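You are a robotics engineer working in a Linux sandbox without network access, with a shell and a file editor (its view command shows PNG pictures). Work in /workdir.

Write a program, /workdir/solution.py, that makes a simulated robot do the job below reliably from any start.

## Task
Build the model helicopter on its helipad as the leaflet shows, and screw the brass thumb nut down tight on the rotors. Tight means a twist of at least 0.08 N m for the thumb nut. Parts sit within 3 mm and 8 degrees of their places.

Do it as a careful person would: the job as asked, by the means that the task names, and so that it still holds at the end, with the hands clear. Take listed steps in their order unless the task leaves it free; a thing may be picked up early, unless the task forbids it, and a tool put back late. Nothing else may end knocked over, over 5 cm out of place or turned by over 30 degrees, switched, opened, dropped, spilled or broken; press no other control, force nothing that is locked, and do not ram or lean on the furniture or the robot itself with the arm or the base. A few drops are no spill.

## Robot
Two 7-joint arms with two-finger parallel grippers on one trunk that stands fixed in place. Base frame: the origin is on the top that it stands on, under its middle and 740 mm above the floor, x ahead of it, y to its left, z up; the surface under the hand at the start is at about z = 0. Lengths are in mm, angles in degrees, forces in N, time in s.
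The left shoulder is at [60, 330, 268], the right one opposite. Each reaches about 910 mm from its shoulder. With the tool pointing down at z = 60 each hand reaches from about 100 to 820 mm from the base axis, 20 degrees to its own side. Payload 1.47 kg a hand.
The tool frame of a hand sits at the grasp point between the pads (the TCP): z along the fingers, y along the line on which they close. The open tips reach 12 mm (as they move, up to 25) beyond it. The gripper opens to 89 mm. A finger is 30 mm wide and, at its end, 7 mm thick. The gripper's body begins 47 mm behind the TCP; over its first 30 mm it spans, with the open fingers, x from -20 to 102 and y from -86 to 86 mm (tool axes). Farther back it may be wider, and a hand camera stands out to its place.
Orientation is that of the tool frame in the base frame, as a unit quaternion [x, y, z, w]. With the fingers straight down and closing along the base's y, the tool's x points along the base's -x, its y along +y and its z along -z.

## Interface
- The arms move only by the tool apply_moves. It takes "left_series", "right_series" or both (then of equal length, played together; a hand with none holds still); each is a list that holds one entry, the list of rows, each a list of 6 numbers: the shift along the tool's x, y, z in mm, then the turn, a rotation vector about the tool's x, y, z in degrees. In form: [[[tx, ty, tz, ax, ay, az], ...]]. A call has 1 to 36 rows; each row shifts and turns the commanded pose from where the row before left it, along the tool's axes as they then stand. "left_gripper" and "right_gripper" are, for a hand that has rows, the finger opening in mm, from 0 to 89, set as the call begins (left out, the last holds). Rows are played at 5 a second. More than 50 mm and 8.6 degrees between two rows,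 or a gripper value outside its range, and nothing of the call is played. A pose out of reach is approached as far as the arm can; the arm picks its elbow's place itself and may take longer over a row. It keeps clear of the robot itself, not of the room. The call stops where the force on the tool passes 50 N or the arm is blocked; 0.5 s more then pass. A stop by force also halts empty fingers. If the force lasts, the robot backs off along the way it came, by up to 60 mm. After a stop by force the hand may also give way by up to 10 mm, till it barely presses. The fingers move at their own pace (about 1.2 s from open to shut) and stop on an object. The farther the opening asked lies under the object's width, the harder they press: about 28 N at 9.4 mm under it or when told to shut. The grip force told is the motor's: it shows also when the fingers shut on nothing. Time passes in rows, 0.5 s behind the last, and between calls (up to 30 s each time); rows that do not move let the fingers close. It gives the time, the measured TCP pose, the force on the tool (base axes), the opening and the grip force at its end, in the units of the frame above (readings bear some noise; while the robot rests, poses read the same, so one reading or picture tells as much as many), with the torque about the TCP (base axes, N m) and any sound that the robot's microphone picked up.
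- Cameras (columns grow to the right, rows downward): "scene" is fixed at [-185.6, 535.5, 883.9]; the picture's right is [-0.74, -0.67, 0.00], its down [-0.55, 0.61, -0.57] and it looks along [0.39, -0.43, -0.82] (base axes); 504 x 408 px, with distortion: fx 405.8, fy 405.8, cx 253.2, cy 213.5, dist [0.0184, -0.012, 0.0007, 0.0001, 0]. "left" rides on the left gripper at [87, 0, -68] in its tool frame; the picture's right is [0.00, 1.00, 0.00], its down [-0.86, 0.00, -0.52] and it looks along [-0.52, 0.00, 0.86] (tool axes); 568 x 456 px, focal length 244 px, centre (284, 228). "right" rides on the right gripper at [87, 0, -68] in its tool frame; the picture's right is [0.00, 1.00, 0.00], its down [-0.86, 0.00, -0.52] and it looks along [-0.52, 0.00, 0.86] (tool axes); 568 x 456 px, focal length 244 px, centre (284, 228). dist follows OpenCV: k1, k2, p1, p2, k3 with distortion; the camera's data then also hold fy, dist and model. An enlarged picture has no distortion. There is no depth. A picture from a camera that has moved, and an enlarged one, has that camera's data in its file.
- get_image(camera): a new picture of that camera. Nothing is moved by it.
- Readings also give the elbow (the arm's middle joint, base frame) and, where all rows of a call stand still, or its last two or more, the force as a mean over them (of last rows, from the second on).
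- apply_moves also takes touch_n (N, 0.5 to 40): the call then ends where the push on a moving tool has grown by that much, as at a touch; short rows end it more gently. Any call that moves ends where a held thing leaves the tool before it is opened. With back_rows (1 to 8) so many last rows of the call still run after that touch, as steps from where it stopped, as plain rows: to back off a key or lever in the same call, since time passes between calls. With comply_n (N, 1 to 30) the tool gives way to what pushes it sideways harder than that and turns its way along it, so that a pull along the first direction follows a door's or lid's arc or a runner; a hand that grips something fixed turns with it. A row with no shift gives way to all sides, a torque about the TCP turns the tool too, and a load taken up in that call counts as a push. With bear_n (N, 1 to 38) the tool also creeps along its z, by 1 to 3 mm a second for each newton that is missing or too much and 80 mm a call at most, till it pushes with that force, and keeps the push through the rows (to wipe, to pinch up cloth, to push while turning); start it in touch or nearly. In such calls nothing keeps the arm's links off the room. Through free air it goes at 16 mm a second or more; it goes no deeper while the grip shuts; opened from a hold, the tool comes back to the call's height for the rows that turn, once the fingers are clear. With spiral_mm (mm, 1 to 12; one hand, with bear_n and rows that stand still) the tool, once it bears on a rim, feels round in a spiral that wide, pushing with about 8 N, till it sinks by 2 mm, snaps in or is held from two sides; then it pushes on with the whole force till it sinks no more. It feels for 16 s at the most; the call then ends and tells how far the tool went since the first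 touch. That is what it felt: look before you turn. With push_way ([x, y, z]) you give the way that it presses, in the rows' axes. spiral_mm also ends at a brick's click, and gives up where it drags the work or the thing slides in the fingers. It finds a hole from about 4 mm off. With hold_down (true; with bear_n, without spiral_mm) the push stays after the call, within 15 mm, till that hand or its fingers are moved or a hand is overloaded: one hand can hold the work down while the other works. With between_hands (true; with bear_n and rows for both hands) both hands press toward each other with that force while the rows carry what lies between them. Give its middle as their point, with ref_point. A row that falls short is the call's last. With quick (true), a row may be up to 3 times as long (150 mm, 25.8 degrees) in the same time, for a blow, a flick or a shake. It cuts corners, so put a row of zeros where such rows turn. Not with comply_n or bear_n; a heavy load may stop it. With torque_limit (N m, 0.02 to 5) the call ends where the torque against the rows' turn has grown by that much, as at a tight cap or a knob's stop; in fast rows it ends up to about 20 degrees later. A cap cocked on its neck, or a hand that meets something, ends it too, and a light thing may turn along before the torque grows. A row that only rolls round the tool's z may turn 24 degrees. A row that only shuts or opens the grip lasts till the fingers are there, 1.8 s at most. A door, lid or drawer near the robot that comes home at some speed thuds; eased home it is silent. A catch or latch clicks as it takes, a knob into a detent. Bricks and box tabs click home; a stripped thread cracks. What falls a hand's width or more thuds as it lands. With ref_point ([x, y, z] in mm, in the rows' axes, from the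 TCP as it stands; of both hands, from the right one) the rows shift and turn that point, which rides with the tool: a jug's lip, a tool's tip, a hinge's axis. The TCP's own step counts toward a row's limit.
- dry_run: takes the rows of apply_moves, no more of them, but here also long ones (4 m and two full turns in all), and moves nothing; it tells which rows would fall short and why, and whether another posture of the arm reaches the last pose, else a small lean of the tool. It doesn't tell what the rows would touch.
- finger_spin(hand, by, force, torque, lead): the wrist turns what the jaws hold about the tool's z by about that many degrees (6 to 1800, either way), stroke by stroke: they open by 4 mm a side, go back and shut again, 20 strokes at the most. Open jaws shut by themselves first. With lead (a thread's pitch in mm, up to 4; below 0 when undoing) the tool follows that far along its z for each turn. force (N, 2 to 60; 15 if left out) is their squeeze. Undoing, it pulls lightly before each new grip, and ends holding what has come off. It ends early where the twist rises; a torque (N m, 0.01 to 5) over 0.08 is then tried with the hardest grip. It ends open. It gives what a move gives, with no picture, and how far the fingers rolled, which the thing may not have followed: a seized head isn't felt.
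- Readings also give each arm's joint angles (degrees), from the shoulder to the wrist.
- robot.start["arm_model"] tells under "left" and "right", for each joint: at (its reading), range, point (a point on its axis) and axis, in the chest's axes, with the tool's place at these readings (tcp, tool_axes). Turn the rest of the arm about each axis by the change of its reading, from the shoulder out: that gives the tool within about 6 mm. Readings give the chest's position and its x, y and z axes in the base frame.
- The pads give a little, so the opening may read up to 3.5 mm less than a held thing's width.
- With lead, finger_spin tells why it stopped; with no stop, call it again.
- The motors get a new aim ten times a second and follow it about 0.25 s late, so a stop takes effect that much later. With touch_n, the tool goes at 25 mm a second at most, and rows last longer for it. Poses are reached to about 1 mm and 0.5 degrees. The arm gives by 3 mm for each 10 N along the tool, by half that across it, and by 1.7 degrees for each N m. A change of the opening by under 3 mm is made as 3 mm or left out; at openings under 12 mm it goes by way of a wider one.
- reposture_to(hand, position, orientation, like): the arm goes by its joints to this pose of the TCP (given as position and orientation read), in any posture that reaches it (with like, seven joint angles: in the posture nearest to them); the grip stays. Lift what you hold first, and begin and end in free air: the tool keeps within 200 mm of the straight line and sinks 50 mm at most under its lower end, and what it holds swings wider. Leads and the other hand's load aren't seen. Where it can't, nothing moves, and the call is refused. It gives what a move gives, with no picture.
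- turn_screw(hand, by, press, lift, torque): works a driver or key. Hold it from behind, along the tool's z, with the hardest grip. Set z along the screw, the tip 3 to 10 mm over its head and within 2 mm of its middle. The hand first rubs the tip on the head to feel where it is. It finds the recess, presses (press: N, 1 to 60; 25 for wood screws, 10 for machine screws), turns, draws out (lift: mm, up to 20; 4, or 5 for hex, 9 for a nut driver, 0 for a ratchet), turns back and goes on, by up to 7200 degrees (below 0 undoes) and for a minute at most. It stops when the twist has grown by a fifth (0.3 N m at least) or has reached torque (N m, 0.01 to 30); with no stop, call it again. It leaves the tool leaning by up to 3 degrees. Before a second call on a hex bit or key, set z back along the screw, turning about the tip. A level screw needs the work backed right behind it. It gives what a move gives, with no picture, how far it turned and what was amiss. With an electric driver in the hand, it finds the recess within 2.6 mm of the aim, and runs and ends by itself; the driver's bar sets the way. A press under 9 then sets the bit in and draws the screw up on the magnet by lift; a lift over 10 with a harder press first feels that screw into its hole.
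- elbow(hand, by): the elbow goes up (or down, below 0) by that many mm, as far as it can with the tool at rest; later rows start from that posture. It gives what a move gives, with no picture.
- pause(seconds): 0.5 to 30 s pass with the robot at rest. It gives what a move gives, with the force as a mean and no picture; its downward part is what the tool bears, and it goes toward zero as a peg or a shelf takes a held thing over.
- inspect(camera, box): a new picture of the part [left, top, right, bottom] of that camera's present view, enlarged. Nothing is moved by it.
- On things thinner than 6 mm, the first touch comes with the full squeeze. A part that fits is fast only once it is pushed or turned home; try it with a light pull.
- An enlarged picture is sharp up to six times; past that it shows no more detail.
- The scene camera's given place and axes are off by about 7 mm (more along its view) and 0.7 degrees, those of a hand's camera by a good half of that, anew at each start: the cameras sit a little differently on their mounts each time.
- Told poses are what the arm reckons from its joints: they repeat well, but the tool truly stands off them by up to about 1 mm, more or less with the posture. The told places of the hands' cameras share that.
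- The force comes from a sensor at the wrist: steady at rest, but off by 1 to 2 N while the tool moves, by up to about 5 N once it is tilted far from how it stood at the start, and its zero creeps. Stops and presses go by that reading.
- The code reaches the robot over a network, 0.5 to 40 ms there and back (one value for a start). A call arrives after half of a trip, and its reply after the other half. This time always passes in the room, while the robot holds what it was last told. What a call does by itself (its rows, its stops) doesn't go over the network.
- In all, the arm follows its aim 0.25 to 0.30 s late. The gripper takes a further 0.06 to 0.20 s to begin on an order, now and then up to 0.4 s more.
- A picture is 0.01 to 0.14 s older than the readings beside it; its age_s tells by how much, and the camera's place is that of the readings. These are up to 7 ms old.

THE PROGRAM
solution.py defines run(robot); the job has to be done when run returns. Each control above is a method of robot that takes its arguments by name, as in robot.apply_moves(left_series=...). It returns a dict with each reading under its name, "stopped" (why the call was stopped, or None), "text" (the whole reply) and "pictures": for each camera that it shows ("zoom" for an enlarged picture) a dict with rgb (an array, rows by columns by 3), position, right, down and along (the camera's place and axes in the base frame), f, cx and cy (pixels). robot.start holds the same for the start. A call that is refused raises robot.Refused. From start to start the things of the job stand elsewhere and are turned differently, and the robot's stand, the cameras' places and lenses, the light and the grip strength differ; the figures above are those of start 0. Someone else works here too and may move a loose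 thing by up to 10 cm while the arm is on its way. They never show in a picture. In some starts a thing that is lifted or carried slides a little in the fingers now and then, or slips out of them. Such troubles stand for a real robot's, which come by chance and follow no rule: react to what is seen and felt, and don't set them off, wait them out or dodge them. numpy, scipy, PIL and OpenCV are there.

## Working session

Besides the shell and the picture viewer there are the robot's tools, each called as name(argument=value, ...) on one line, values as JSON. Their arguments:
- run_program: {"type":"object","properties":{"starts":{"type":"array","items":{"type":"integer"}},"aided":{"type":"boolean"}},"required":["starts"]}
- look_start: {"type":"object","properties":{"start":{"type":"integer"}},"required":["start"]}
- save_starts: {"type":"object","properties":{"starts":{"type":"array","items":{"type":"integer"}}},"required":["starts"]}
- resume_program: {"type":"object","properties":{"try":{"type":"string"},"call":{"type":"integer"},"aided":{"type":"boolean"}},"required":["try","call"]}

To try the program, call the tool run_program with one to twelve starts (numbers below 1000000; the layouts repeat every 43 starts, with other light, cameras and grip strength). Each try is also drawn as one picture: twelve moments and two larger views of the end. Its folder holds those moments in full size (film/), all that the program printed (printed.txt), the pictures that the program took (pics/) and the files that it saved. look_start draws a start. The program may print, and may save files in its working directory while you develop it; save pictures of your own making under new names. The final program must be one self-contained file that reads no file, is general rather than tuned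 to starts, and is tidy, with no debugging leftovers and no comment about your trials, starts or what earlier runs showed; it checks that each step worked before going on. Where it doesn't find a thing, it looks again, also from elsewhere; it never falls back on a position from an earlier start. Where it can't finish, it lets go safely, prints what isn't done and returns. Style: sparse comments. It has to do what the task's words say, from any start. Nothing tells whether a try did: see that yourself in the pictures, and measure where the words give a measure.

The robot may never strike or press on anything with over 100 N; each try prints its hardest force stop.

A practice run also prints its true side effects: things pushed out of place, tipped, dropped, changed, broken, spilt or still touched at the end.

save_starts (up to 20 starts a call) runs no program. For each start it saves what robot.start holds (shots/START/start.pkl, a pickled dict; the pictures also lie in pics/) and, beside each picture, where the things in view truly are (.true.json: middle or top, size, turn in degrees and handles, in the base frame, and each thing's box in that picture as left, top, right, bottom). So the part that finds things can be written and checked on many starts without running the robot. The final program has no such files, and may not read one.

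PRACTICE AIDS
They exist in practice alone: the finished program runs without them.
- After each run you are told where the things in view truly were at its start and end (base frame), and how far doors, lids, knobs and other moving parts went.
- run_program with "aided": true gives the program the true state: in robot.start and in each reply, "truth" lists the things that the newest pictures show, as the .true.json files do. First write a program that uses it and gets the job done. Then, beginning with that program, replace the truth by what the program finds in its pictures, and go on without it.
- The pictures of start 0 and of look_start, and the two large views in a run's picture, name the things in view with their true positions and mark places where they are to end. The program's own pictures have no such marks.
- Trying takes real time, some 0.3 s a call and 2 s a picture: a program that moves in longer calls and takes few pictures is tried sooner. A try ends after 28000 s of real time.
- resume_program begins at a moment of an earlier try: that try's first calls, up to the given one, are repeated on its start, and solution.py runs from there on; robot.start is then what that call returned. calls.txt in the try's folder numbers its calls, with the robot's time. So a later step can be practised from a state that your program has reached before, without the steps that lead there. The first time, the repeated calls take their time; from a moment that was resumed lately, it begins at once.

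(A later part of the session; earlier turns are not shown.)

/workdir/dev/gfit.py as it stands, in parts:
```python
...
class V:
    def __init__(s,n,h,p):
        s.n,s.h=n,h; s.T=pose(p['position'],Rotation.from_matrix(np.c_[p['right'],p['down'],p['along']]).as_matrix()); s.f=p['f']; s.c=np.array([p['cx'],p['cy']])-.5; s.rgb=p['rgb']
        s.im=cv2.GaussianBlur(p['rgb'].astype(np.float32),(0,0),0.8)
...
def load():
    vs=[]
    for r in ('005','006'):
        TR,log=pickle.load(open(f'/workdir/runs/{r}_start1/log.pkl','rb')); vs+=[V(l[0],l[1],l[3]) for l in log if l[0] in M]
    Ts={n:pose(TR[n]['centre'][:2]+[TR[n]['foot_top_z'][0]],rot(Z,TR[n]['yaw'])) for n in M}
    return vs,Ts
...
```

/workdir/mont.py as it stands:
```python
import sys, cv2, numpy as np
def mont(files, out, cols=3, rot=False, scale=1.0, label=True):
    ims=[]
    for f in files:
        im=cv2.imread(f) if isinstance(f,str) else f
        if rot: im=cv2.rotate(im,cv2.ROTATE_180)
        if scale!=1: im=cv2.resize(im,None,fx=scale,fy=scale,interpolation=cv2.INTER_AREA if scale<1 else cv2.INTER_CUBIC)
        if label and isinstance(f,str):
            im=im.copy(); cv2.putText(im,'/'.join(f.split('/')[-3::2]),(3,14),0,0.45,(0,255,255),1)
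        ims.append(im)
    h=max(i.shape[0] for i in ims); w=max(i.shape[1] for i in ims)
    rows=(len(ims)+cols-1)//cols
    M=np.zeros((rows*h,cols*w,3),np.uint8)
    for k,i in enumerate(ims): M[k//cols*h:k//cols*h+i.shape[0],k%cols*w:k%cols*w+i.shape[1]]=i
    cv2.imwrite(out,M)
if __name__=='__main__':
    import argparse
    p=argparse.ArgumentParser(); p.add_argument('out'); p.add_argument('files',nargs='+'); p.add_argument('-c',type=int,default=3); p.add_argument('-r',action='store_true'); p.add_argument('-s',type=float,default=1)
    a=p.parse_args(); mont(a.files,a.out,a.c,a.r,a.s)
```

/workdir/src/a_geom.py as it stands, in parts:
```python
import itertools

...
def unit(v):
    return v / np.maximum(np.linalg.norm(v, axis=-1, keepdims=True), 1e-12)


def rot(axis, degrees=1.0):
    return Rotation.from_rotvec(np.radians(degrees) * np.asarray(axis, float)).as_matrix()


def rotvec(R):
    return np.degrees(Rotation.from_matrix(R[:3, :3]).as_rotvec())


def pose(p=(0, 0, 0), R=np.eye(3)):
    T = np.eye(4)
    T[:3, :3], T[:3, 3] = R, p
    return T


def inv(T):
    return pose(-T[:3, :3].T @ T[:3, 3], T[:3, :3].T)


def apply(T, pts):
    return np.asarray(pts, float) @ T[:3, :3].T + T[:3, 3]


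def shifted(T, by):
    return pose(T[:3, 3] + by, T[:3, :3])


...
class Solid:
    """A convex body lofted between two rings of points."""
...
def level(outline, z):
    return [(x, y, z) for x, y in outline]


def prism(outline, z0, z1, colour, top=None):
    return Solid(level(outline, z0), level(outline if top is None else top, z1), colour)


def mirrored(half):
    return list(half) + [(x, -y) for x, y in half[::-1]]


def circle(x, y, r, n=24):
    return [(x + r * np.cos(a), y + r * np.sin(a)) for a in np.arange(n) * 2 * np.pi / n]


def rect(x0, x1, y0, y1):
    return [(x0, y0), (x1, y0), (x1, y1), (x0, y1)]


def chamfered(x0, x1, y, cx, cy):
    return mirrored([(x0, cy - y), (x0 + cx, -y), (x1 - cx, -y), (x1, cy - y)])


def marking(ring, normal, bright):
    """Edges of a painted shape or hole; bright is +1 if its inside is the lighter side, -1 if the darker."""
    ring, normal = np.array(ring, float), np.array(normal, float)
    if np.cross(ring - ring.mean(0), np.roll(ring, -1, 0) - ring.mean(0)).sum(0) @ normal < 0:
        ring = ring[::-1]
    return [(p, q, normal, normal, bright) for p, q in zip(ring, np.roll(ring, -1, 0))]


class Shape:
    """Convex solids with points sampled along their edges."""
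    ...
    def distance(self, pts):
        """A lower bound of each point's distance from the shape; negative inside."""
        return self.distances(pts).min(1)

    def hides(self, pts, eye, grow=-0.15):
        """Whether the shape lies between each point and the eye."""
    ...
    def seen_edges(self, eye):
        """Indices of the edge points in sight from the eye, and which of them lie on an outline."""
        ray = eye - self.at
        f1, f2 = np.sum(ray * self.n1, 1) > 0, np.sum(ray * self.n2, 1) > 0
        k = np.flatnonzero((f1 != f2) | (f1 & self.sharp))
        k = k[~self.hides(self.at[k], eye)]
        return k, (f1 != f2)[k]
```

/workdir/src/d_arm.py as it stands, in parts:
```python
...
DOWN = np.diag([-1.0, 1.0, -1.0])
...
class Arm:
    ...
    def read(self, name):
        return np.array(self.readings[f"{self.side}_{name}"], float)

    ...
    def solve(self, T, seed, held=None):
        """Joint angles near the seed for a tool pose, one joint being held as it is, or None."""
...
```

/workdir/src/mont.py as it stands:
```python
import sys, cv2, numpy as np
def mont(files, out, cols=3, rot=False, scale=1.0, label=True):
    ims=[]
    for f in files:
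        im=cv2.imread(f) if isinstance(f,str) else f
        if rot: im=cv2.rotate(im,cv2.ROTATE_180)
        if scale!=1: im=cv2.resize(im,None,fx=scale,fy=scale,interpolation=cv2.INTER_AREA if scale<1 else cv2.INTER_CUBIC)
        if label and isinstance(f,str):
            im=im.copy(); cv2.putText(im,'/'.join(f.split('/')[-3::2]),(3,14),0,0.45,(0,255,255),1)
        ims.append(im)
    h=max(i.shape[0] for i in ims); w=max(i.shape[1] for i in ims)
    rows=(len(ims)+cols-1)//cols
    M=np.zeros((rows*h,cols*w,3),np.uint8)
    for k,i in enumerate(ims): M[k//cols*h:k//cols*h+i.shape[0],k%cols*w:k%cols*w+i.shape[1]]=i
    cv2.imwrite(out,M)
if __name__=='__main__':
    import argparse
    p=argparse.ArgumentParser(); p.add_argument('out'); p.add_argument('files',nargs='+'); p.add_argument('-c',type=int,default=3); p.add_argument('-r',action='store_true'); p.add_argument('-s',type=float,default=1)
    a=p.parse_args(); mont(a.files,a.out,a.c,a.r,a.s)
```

View /workdir/tmp/a.png

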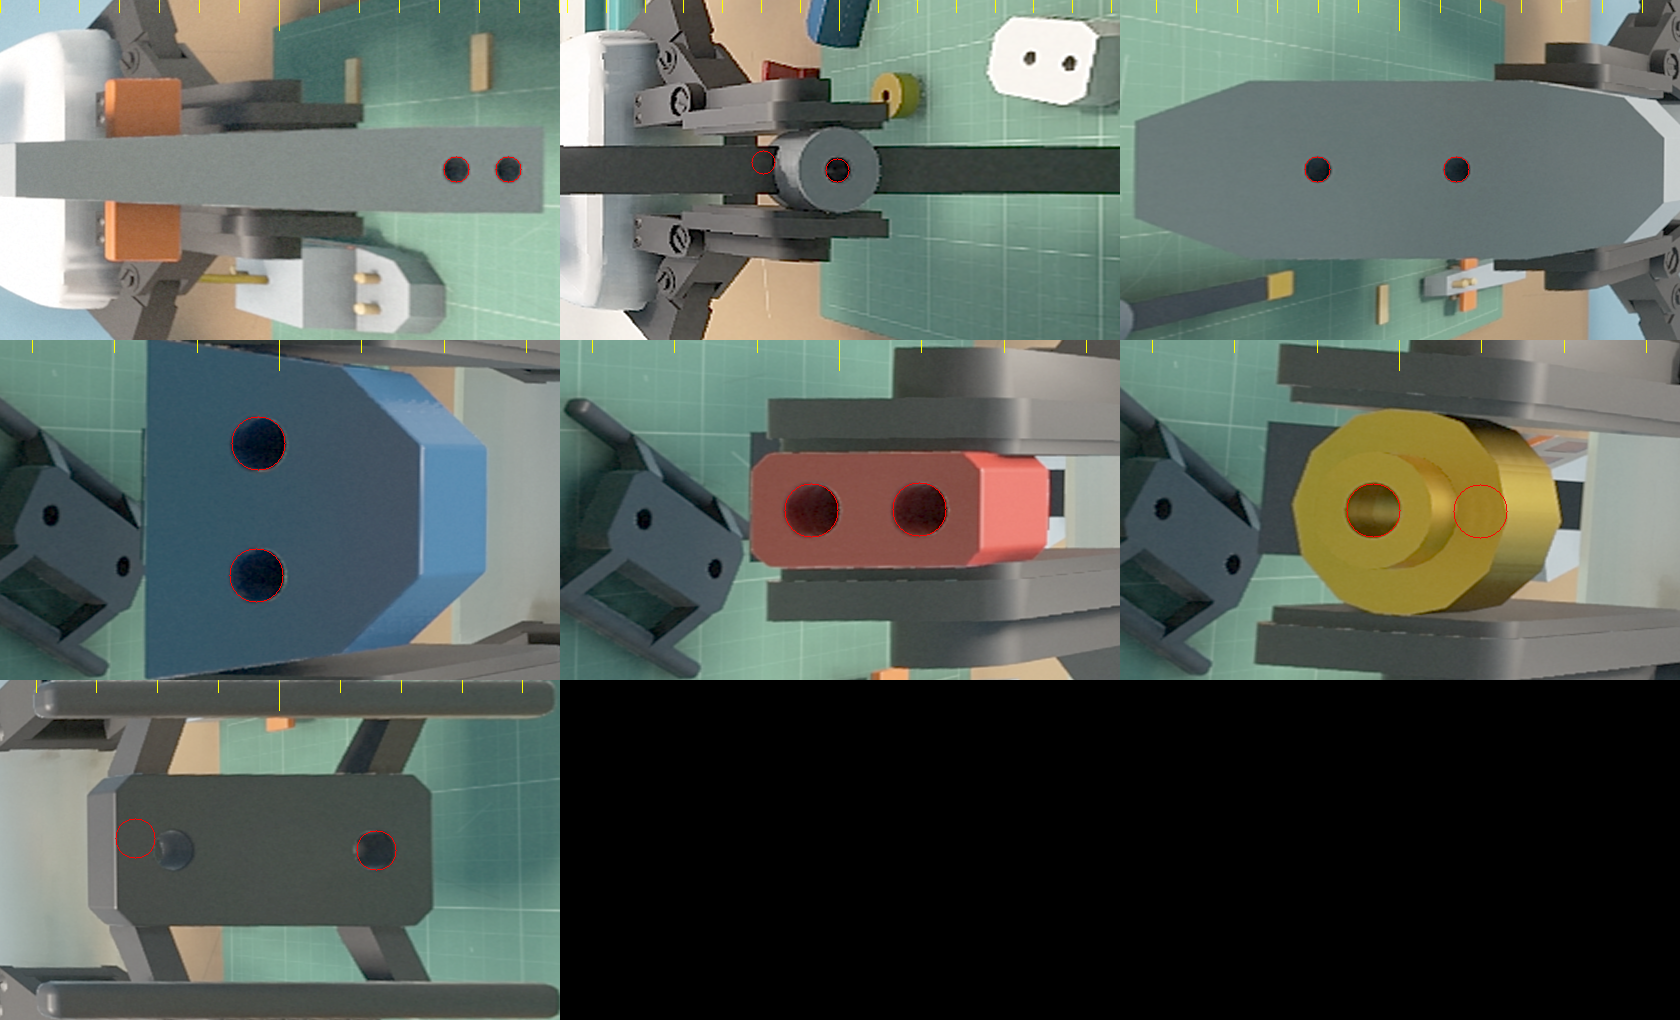

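```bash
cd /workdir; cat > src/b_models.py <<'EOF'
from a_geom import *

# Parts are modelled upright, nose toward +x, with their underside at z = 0.


def pin(x, y, z0, z1, colour="wood", tip=1.8):
    return [prism(circle(x, y, 3, 16), z0, z1 - 1.5, colour),
            prism(circle(x, y, 3, 16), z1 - 1.5, z1, colour, circle(x, y, tip, 16))]


def holes(spots, z, up):
    return [e for x, y in spots for e in marking(level(circle(x, y, 3.3), z), Z * up, -1)]


def side_panels(y, boxes, bright):
    return [e for s in (-1, 1) for box in boxes
            for e in marking([(x, s * y, z) for x, z in rect(*box)], Y * s, bright)]


def bar(section, x0, x1, colour):
    return Solid([(x0, y, z) for y, z in section], [(x1, y, z) for y, z in section], colour)


def helipad_shape():
    solids = [prism(rect(-135, 135, -55, 55), 0, 18, "dark"), prism(circle(-78, 0, 5), 18, 57, "wood")]
    paint = [(rect(-131.5, 131.5, -51.4, 51.4), 1), (rect(-129.9, 129.9, -49.9, 49.9), -1),
             (circle(52.3, 0, 49.8, 64), 1), (circle(52.3, 0, 46, 64), -1), ([(108.3, -18), (126, 0), (108.3, 18)], 1)]
    return Shape(solids + pin(33, 0, 18, 42) + pin(67, 0, 18, 42),
                 [e for ring, bright in paint for e in marking(level(ring, 18.2), Z, bright)], 3)


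def gear_shape():
    solids = [prism(chamfered(-27, 27, 12.8, 3.5, 3), 4.5, 15, "dark")]
    for s in (-1, 1):
        solids.append(bar([(25 * s + y, 3 + z) for y, z in chamfered(-3, 3, 3, 1.5, 1.5)], -41.5, 41.5, "dark"))
        leg = [(14 * s, 15), (27 * s, 5.5), (23 * s, 4), (12 * s, 11)]
        solids += [bar(leg, x - 3, x + 3, "dark") for x in (-20, 20)]
    spots = [(-17, 0), (17, 0)]
    return Shape(solids, holes(spots, 15, 1) + holes(spots, 4.5, -1))


def cabin_shape():
    solids = [prism(rect(-35, 29, -22, 22), 0, 42, "grey"),
              prism(mirrored([(29, -22), (55, -18), (65, -8)]), 0, 16, "grey"),
              prism(mirrored([(-65, -12), (-35, -21.8)]), 0, 24, "grey")]
    solids += pin(-3, 0, 42, 110, "brass", 2) + pin(-23, 0, 42, 51) + pin(44, -8, 16, 25) + pin(44, 8, 16, 25)
    solids += pin(-58, 0, 24, 33) + pin(-45, 0, 24, 33)
    panels = side_panels(22, [(-27, -9, 24, 37), (1, 19, 24, 37), (-34, 28, 10, 17)], 0)
    return Shape(solids, panels + holes([(-20, 0), (14, 0)], 0, -1))


def boom_shape():
    solids = [prism(mirrored([(-66, -7), (36, -11), (66, -11)]), 0, 15, "grey"),
              prism(rect(-36, -18, -24, 24), 9.5, 12.5, "orange")]
    return Shape(solids + pin(-58, 0, 15, 24) + pin(-45, 0, 15, 24), holes([(44, 0), (57, 0)], 0, -1))


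def canopy_shape():
    base, top = mirrored([(-17, -21), (7, -17.5), (17, -8)]), mirrored([(-17, -17.5), (-7, -15), (-2, -7.5)])
    return Shape([prism(base, 0, 12, "blue"), prism(base, 12, 25, "blue", top)], holes([(-3, -8), (-3, 8)], 0, -1), 1)


def fin_shape():
    outline = [(-11, 12), (17, 12), (-3, 33), (-17, 33)]
    blade = Solid([(x, -3, z) for x, z in outline], [(x, 3, z) for x, z in outline], "red")
    return Shape([prism(chamfered(-11, 17, 7, 2, 2), 0, 12, "red"), blade], holes([(-3.5, 0), (9.5, 0)], 0, -1), 1)


def cowl_shape():
    spots = [(-16, 0), (4, 0)]
    return Shape([prism(mirrored([(-26, -12), (-18, -17), (18, -17), (26, -9)]), 0, 16, "white")],
                 holes(spots, 16, 1) + holes(spots, 0, -1) + side_panels(17, [(-12, 10, 5, 11)], -1), 1)


def rotor_shape():
    solids = [prism(circle(0, 0, 11), 0, 14, "grey")]
    for x0, x1, colour in (-104, -88, "yellow"), (-88, 88, "dark"), (88, 104, "yellow"):
        solids.append(prism(rect(x0, x1, -6.4, 6.4), 7.5, 10.7, colour))
    tips = [e for x0 in (-104, 88) for z, up in ((10.7, 1), (7.5, -1))
            for e in marking(level(rect(x0, x0 + 16, -6.4, 6.4), z), Z * up, 1)[1 if x0 < 0 else 3::4]]
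    return Shape(solids, holes([(0, 0)], 14, 1) + holes([(0, 0)], 0, -1) + tips)


def spacer_shape():
    return Shape([prism(circle(0, 0, 8), 0, 12, "steel")], holes([(0, 0)], 12, 1) + holes([(0, 0)], 0, -1), 1)


def nut_shape():
    return Shape([prism(circle(0, 0, 13), 4, 13, "brass"), prism(circle(0, 0, 7), 0, 4, "brass")],
                 holes([(0, 0)], 13, 1) + holes([(0, 0)], 0, -1), 1)


SHAPES = {"helipad": helipad_shape(), "gear": gear_shape(), "cabin": cabin_shape(), "boom": boom_shape(),
          "canopy": canopy_shape(), "fin": fin_shape(), "cowl": cowl_shape(), "rotor": rotor_shape(),
          "spacer": spacer_shape(), "nut": nut_shape()}


def fingertip(opening):
    """How far the tips reach beyond the TCP: the fingers swing on 55 mm links."""
    return np.sqrt(55 ** 2 - (opening / 2 - 9) ** 2) - 30


@functools.lru_cache(maxsize=None)
def hand_shape(opening):
    tip, y = fingertip(opening), opening / 2
    solids = [prism(rect(-20, 20, -52, 52), -77, -47, "hand"), prism(rect(-40, 40, -62, 62), -160, -77, "hand"),
              prism(rect(20, 102, -24, 24), -95, -47, "camera")]
    for s in (-1, 1):
        solids += [prism(rect(-15, 15, s * y, s * (y + 7)), tip - 48, tip, "finger"),
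                   prism(rect(-13, 13, s * (y + 7), s * (y + 27)), tip - 48, tip - 13, "hand",
                         rect(-13, 13, s * (y + 7), s * (y + 13))),
                   prism(rect(-19, 19, s * 10, s * max(50, y + 42)), -77, tip - 46, "hand",
                         rect(-19, 19, s * (y + 3), s * (y + 36)))]
    return Shape(solids, step=6)
EOF
sed -i 's/^import itertools/import functools\nimport itertools/' src/a_geom.py
cat > src/c_vision.py <<'EOF'
from b_models import *

CAMERA = pose([87, 0, -68], rot(Y, -31.2) @ rot(Z, 90))
FOCAL, PICTURE = 244.3, np.array([568, 456])


class View:
    """A picture with its camera; blockers are (shape, pose) pairs of the robot that stand in it."""

    def __init__(self, picture, mount=np.eye(4), blockers=()):
        axes = np.c_[picture["right"], picture["down"], picture["along"]]
        self.told = pose(picture["position"], Rotation.from_matrix(axes).as_matrix())
        self.camera, self.blockers = self.told @ mount, list(blockers)
        self.f, self.centre = picture["f"], np.array([picture["cx"], picture["cy"]]) - 0.5
        self.rgb = picture["rgb"]
        self.size = np.array(self.rgb.shape[1::-1])
        self.image = cv2.GaussianBlur(self.rgb.astype(np.float32), (0, 0), 0.9)

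    @property
    def eye(self):
        return self.camera[:3, 3]

    def project(self, pts):
        q = apply(inv(self.camera), pts)
        return q[..., :2] / np.maximum(q[..., 2:], 1) * self.f + self.centre

    def rays(self, pixels):
        q = (np.asarray(pixels, float) - self.centre) / self.f
        return np.concatenate([q, np.ones_like(q[..., :1])], -1) @ self.camera[:3, :3].T

    def on_level(self, pixels, z):
        rays = self.rays(pixels)
        return self.eye + rays * ((z - self.eye[2]) / np.minimum(rays[..., 2:], -1e-3))

    def mm_per_pixel(self, pts):
        return np.maximum((pts - self.eye) @ self.camera[:3, 2], 1) / self.f

    def clear(self, pts, others=()):
        """Whether each point lies in the picture with nothing in front of it."""
        u = self.project(pts)
        ok = np.all((u > 4) & (u < self.size - 5), 1)
        for shape, T in self.blockers + list(others):
            k = np.flatnonzero(ok)
            eye, local = apply(inv(T), self.eye), apply(inv(T), pts[k])
            near = np.linalg.norm(np.cross(unit(local - eye), shape.middle - eye), axis=1) < shape.radius + 1
            if near.any() and shape.distance(eye[None])[0] > 1:
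                ok[k[near]] = ~shape.hides(local[near], eye, 0.3)
        return ok


def sample(image, pixels):
    pixels = pixels.astype(np.float32)
    return cv2.remap(image, pixels[..., 0], pixels[..., 1], cv2.INTER_LINEAR, borderMode=cv2.BORDER_REPLICATE)


class Edges:
    """The model edges that a view should show, each with the nearest strong edge found across it."""

    def __init__(self, view, shape, T, reach, others=()):
        k, outline = shape.seen_edges(apply(inv(T), view.eye))
        ok = view.clear(apply(T, shape.at[k]), others)
        k, self.outline = k[ok], outline[ok] | (shape.bright[k[ok]] != 0)
        self.view, self.local, self.count = view, shape.at[k], len(k)
        if not len(k):
            return
        pts = apply(T, self.local)
        u = view.project(pts)
        ahead = view.project(apply(T, self.local + 0.1 * shape.tangent[k])) - u
        along = unit(ahead)
        self.normal, self.scale = np.c_[along[:, 1], -along[:, 0]], view.mm_per_pixel(pts)
        self.length = np.minimum(np.linalg.norm(ahead, axis=1) * self.scale / 0.1, 1)
        span = float(np.clip(reach / np.median(self.scale), 2, 45))
        step = max(0.5, span / 24)
        s = np.arange(-np.ceil(span / step) - 2, np.ceil(span / step) + 3) * step
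        line = u[:, None] + self.normal[:, None] * s[:, None]
        profile = sum(sample(view.image, line + a * along[:, None]) for a in (-1.5, 0, 1.5)) / 3
        change = (profile[:, 2:] - profile[:, :-2]) / max(1, step)
        strength = np.linalg.norm(change, axis=2) / (profile.mean((1, 2))[:, None] + 20)
        strength[shape.bright[k][:, None] * change[..., :2].sum(2) < 0] = 0
        left, mid, right = strength[:, :-2], strength[:, 1:-1], strength[:, 2:]
        merit = np.where((mid > left) & (mid >= right) & (mid > 0.03), np.minimum(mid, 0.3) ** 0.7, 0)
        merit *= np.exp(-1.5 * (s[2:-2] / span) ** 2)
        best = np.arange(len(k)), merit.argmax(1)
        bend = np.minimum(left[best] - 2 * mid[best] + right[best], -1e-6)
        offset = s[2:-2][best[1]] + step * np.clip(0.5 * (left[best] - right[best]) / bend, -0.5, 0.5)
        self.found = u + self.normal * offset[:, None]
        self.weight = np.minimum(mid[best] / 0.1, 1) * (merit[best] > 0) * self.length

    def errors(self, T, offset=np.zeros(3)):
        """Distances in mm across the edges, and their gradients with respect to the points."""
        pts = apply(T, self.local) - offset
        view = self.view
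        u = view.project(pts)
        slope = np.c_[self.normal, -np.sum(self.normal * (u - view.centre), 1) / view.f] @ view.camera[:3, :3].T
        return np.sum((u - self.found) * self.normal, 1) * self.scale, slope, pts


class Fit:
    """The pose of a shape fitted to the edges in some views; support is the share of its edges that were met.

    spread gives how far the guess may be off (shift, then turn, along the given axes), play how far each camera may.
    With calibrate, the common error of the cameras' mount is fitted as well.
    """

    def __init__(self, shape, guess, views, reaches, spread=(20,) * 6, axes=np.eye(3), others=(), play=0.4,
                 calibrate=False):
        self.pose, self.mount, self.support, self.seen = guess, np.eye(4), 0.0, 0
        offsets, drift = np.zeros((len(views), 3)), np.zeros(6)
        stiffness = 1 / np.r_[spread, np.repeat((4, 0.5) if calibrate else (1e-4, 1e-4), 3),
                              np.full(offsets.size, play if len(views) > 1 else 1e-4)] ** 2
        for reach in reaches:
            T, middle = self.pose, apply(self.pose, shape.middle)
            self.edges = [Edges(v, shape, shifted(T, -d), reach, others) for v, d in zip(views, offsets)]
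            rows = [self.equations(e, i, middle, axes, offsets) for i, e in enumerate(self.edges) if e.count]
            if not rows:
                return
            J, error, weight, scale = (np.concatenate(c) for c in zip(*rows))
            gone = np.r_[(middle - apply(guess, shape.middle)) @ axes, rotvec(T[:3, :3] @ guess[:3, :3].T) @ axes,
                         drift, offsets.ravel()]
            x = np.zeros(len(gone))
            for narrowing in (1, 0.6, 0.4, 0.25, 0.18):
                w = weight / (1 + ((error + J @ x) / np.maximum(reach * narrowing, 0.6 * scale)) ** 2) ** 2
                x = np.linalg.solve(J.T @ (J * w[:, None]) + np.diag(stiffness), -J.T @ (error * w) - stiffness * gone)
            R = rot(axes @ x[3:6])
            self.pose = pose(middle + axes @ x[:3] - R @ middle, R) @ T
            offsets += x[12:].reshape(-1, 3)
            if calibrate:
                drift += x[6:12]
                self.mount = self.mount @ pose(x[6:9], rot(x[9:12]))
                for view in views:
                    view.camera = view.camera @ pose(x[6:9], rot(x[9:12]))
        self.offsets, self.supports = offsets, []
        met = expected = 0
        for e, d in zip(self.edges, offsets):
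            if e.count:
                share = np.where(e.outline, 1, 0.4)
                hit = np.sum(share * e.weight * np.exp(-(e.errors(self.pose, d)[0] / (0.3 + e.scale)) ** 2))
                met, expected = met + hit, expected + np.sum(share * e.length)
                self.supports.append(hit / np.sum(share * e.length))
        self.support, self.seen = met / expected, expected

    def equations(self, edges, index, middle, axes, offsets):
        error, slope, pts = edges.errors(self.pose, offsets[index])
        R, degree = edges.view.camera[:3, :3], np.radians(1)
        J = np.zeros((edges.count, 12 + offsets.size))
        J[:, :6] = np.c_[slope @ axes, degree * np.cross(pts - middle, slope) @ axes]
        J[:, 6:12] = -np.c_[slope @ R, degree * np.cross(pts - edges.view.eye, slope) @ R]
        J[:, 12 + 3 * index:15 + 3 * index] = -slope
        weight = edges.weight * min(1, 80 / edges.count) / (0.12 ** 2 + (0.5 * edges.scale) ** 2)
        return J, error, weight, edges.scale
EOF
cat > dev/viz.py <<'EOF'
def draw(v,items,others=()):
    im=np.ascontiguousarray((255*(v.rgb[:,:,::-1]/255.)**.6).astype(np.uint8))
    for (sh,T),col in zip(items,[(255,0,255),(0,255,255),(0,0,255),(255,255,0)]*9):
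        k,_=sh.seen_edges(apply(inv(T),v.eye)); p=apply(T,sh.at[k]); p=p[v.clear(p,[o for o in list(items)+list(others) if o[0] is not sh])]
        for u in v.project(p): cv2.circle(im,tuple(int(x) for x in np.round(u*8)),7,col,-1,cv2.LINE_AA,3)
    return im
EOF
cat > tmp/t.py <<'EOF'
import sys,pickle,time; sys.path.insert(0,'src')
from c_vision import *
from mont import mont
exec(open('dev/viz.py').read())
print(CAMERA.round(3))
N={'helipad':'helipad','cabin':'cabin','tail boom':'boom','landing gear':'gear','canopy':'canopy','tail fin':'fin','engine cowl':'cowl','thumb nut':'nut','rotor spacer':'spacer','rotor2':'rotor'}
log=[]
for r in ('005','006'):
    TR,l=pickle.load(open(f'runs/{r}_start1/log.pkl','rb')); log+=l
Mt={'left':np.eye(4),'right':np.eye(4)}
for n in ['helipad','engine cowl']+list(N):
    ls=[l for l in log if l[0]==n]; h=ls[0][1]
    vs=[View(l[3],Mt[h],[(hand_shape(89),pose(*l[2]))]) for l in ls]
    T=pose(TR[n]['centre'][:2]+[TR[n]['foot_top_z'][0]],rot(Z,TR[n]['yaw'])); t=time.time()
    cal=np.allclose(Mt[h],np.eye(4))
    f=Fit(SHAPES[N[n]],T,vs,[5,4,3,2,1.2,.8,.6],calibrate=cal)
    if cal: Mt[h]=f.mount; print(h,f.mount[:3,3].round(2),rotvec(f.mount).round(2))
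    D=inv(T)@f.pose; print(n,D[:3,3].round(2),rotvec(D).round(2),round(f.support,2),np.round(f.supports,2),np.abs(f.offsets).max().round(2),round(time.time()-t,2))
ims=[]
T,log=pickle.load(open('runs/009_start1/log.pkl','rb'))
for l in log:
    if 'held' not in l[0]: continue
    n=l[0][:-5]; w=l[4]; gx,gz={'cabin':(22,22),'tail boom':(10,3),'landing gear':(0,1.5),'tail fin':(3,3),'engine cowl':(0,3),'thumb nut':(0,2),'rotor2':(0,2)}[n]
    v=View(l[3],Mt[l[1]],[(hand_shape(round(w)),l[2])]); best=[]
    for y in (0,180):
        G=l[2]@inv(pose([gx,0,gz+fingertip(w)],rot(Z,y)@DOWN)) if 0 else l[2]@inv(pose([gx,0,gz+fingertip(w)],rot(Z,y)@np.diag([-1.,1,-1])))
        f=Fit(SHAPES[N[n]],G,[v],[3,2,1.2,.8,.6],spread=(5,1,5,1,5,1),axes=l[2][:3,:3]); best.append((f.support,f,G))
    s,f,G=max(best,key=lambda b:b[0]); D=inv(G)@f.pose; print(n,'held',D[:3,3].round(2),rotvec(D).round(2),round(s,2),round(f.seen))
    hs=v.blockers; im=draw(v,[(SHAPES[N[n]],f.pose)]); v.blockers=[]; v.rgb=(255*(im[:,:,::-1]/255.)**(1/.6)).astype('u1'); ims.append(draw(v,hs))
mont(ims,'tmp/a.png',4,rot=True,scale=.75)
EOF
python3 tmp/t.py
```

```text
[[  0.     -0.855  -0.518  87.   ]
 [  1.      0.      0.      0.   ]
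 [  0.     -0.518   0.855 -68.   ]
 [  0.      0.      0.      1.   ]]
left [ 0.7  -0.1  -2.55] [ 0.05 -0.12 -0.04]
helipad [ 0.49 -1.2   0.24] [-0.09  0.04 -0.16] 0.91 [0.86 0.85 0.96 0.88 0.9  0.93 0.95 0.94 0.95 0.92 0.9  0.95 0.91 0.91
 0.95] 0.38 0.54
right [-0.27 -2.21  0.28] [-0.15 -0.03 -0.07]
engine cowl [-0.42  0.51  0.34] [-0.13  0.18 -0.34] 0.88 [0.86 0.9  0.93 0.85 0.85] 0.21 0.1
helipad [ 0.49 -1.2   0.24] [-0.09  0.04 -0.16] 0.91 [0.86 0.85 0.96 0.88 0.9  0.93 0.95 0.94 0.95 0.92 0.9  0.95 0.91 0.91
 0.95] 0.38 0.53
cabin [ 0.35 -0.92  1.3 ] [-0.07  0.03 -0.15] 0.88 [0.86 0.84 0.89 0.93 0.89] 0.55 0.24
tail boom [-0.52  0.12  0.41] [ 0.11 -0.06 -0.62] 0.89 [0.84 0.87 0.95 0.93 0.85] 0.45 0.12
landing gear [ 1.55 -0.14  0.6 ] [ 0.18 -0.03  0.15] 0.8 [0.81 0.81 0.82 0.8  0.78] 0.3 0.17
canopy [-0.49 -0.31 -0.54] [-0.17  0.2  -0.52] 0.84 [0.83 0.91 0.85 0.8  0.8 ] 0.42 0.09
tail fin [-0.11  0.42  0.14] [-0.09  0.05 -0.17] 0.93 [0.95 0.87 0.93 0.96 0.95] 0.17 0.07
engine cowl [-0.41  0.51  0.34] [-0.14  0.18 -0.34] 0.88 [0.86 0.9  0.93 0.85 0.85] 0.22 0.09
thumb nut [-0.3  -0.5  -0.49] [ 0.36 -0.61 -2.72] 0.91 [0.95 0.88 0.92 0.92 0.91] 0.41 0.04
rotor spacer [0.95 0.65 0.81] [3.13 1.02 4.71] 0.76 [0.72 0.68 0.73 0.72 0.98] 0.5 0.04
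rotor2 [0.01 0.36 0.42] [-0.59  0.22 -0.12] 0.75 [0.81 0.71 0.68 0.78 0.79] 0.19 0.1
cabin held [ 1.31 -0.63  1.85] [-0.1  -0.23 -0.2 ] 0.88 357
tail boom held [-1.03  0.74  0.57] [ 0.15 -0.1  -0.26] 0.94 258
landing gear held [-0.41 -0.31  1.79] [-0.04  0.15 -0.14] 0.73 467
tail fin held [ 0.32 -0.76 -3.43] [-0.47  0.53 -0.18] 0.87 141
engine cowl held [0.08 0.48 0.46] [-0.05  0.03 -0.15] 0.89 212
thumb nut held [-0.78 -0.13 -0.12] [-0.05  0.45  0.02] 0.9 107
rotor2 held [-0.3  -0.    1.29] [ 0.06  0.51 -0.3 ] 0.9 276
```

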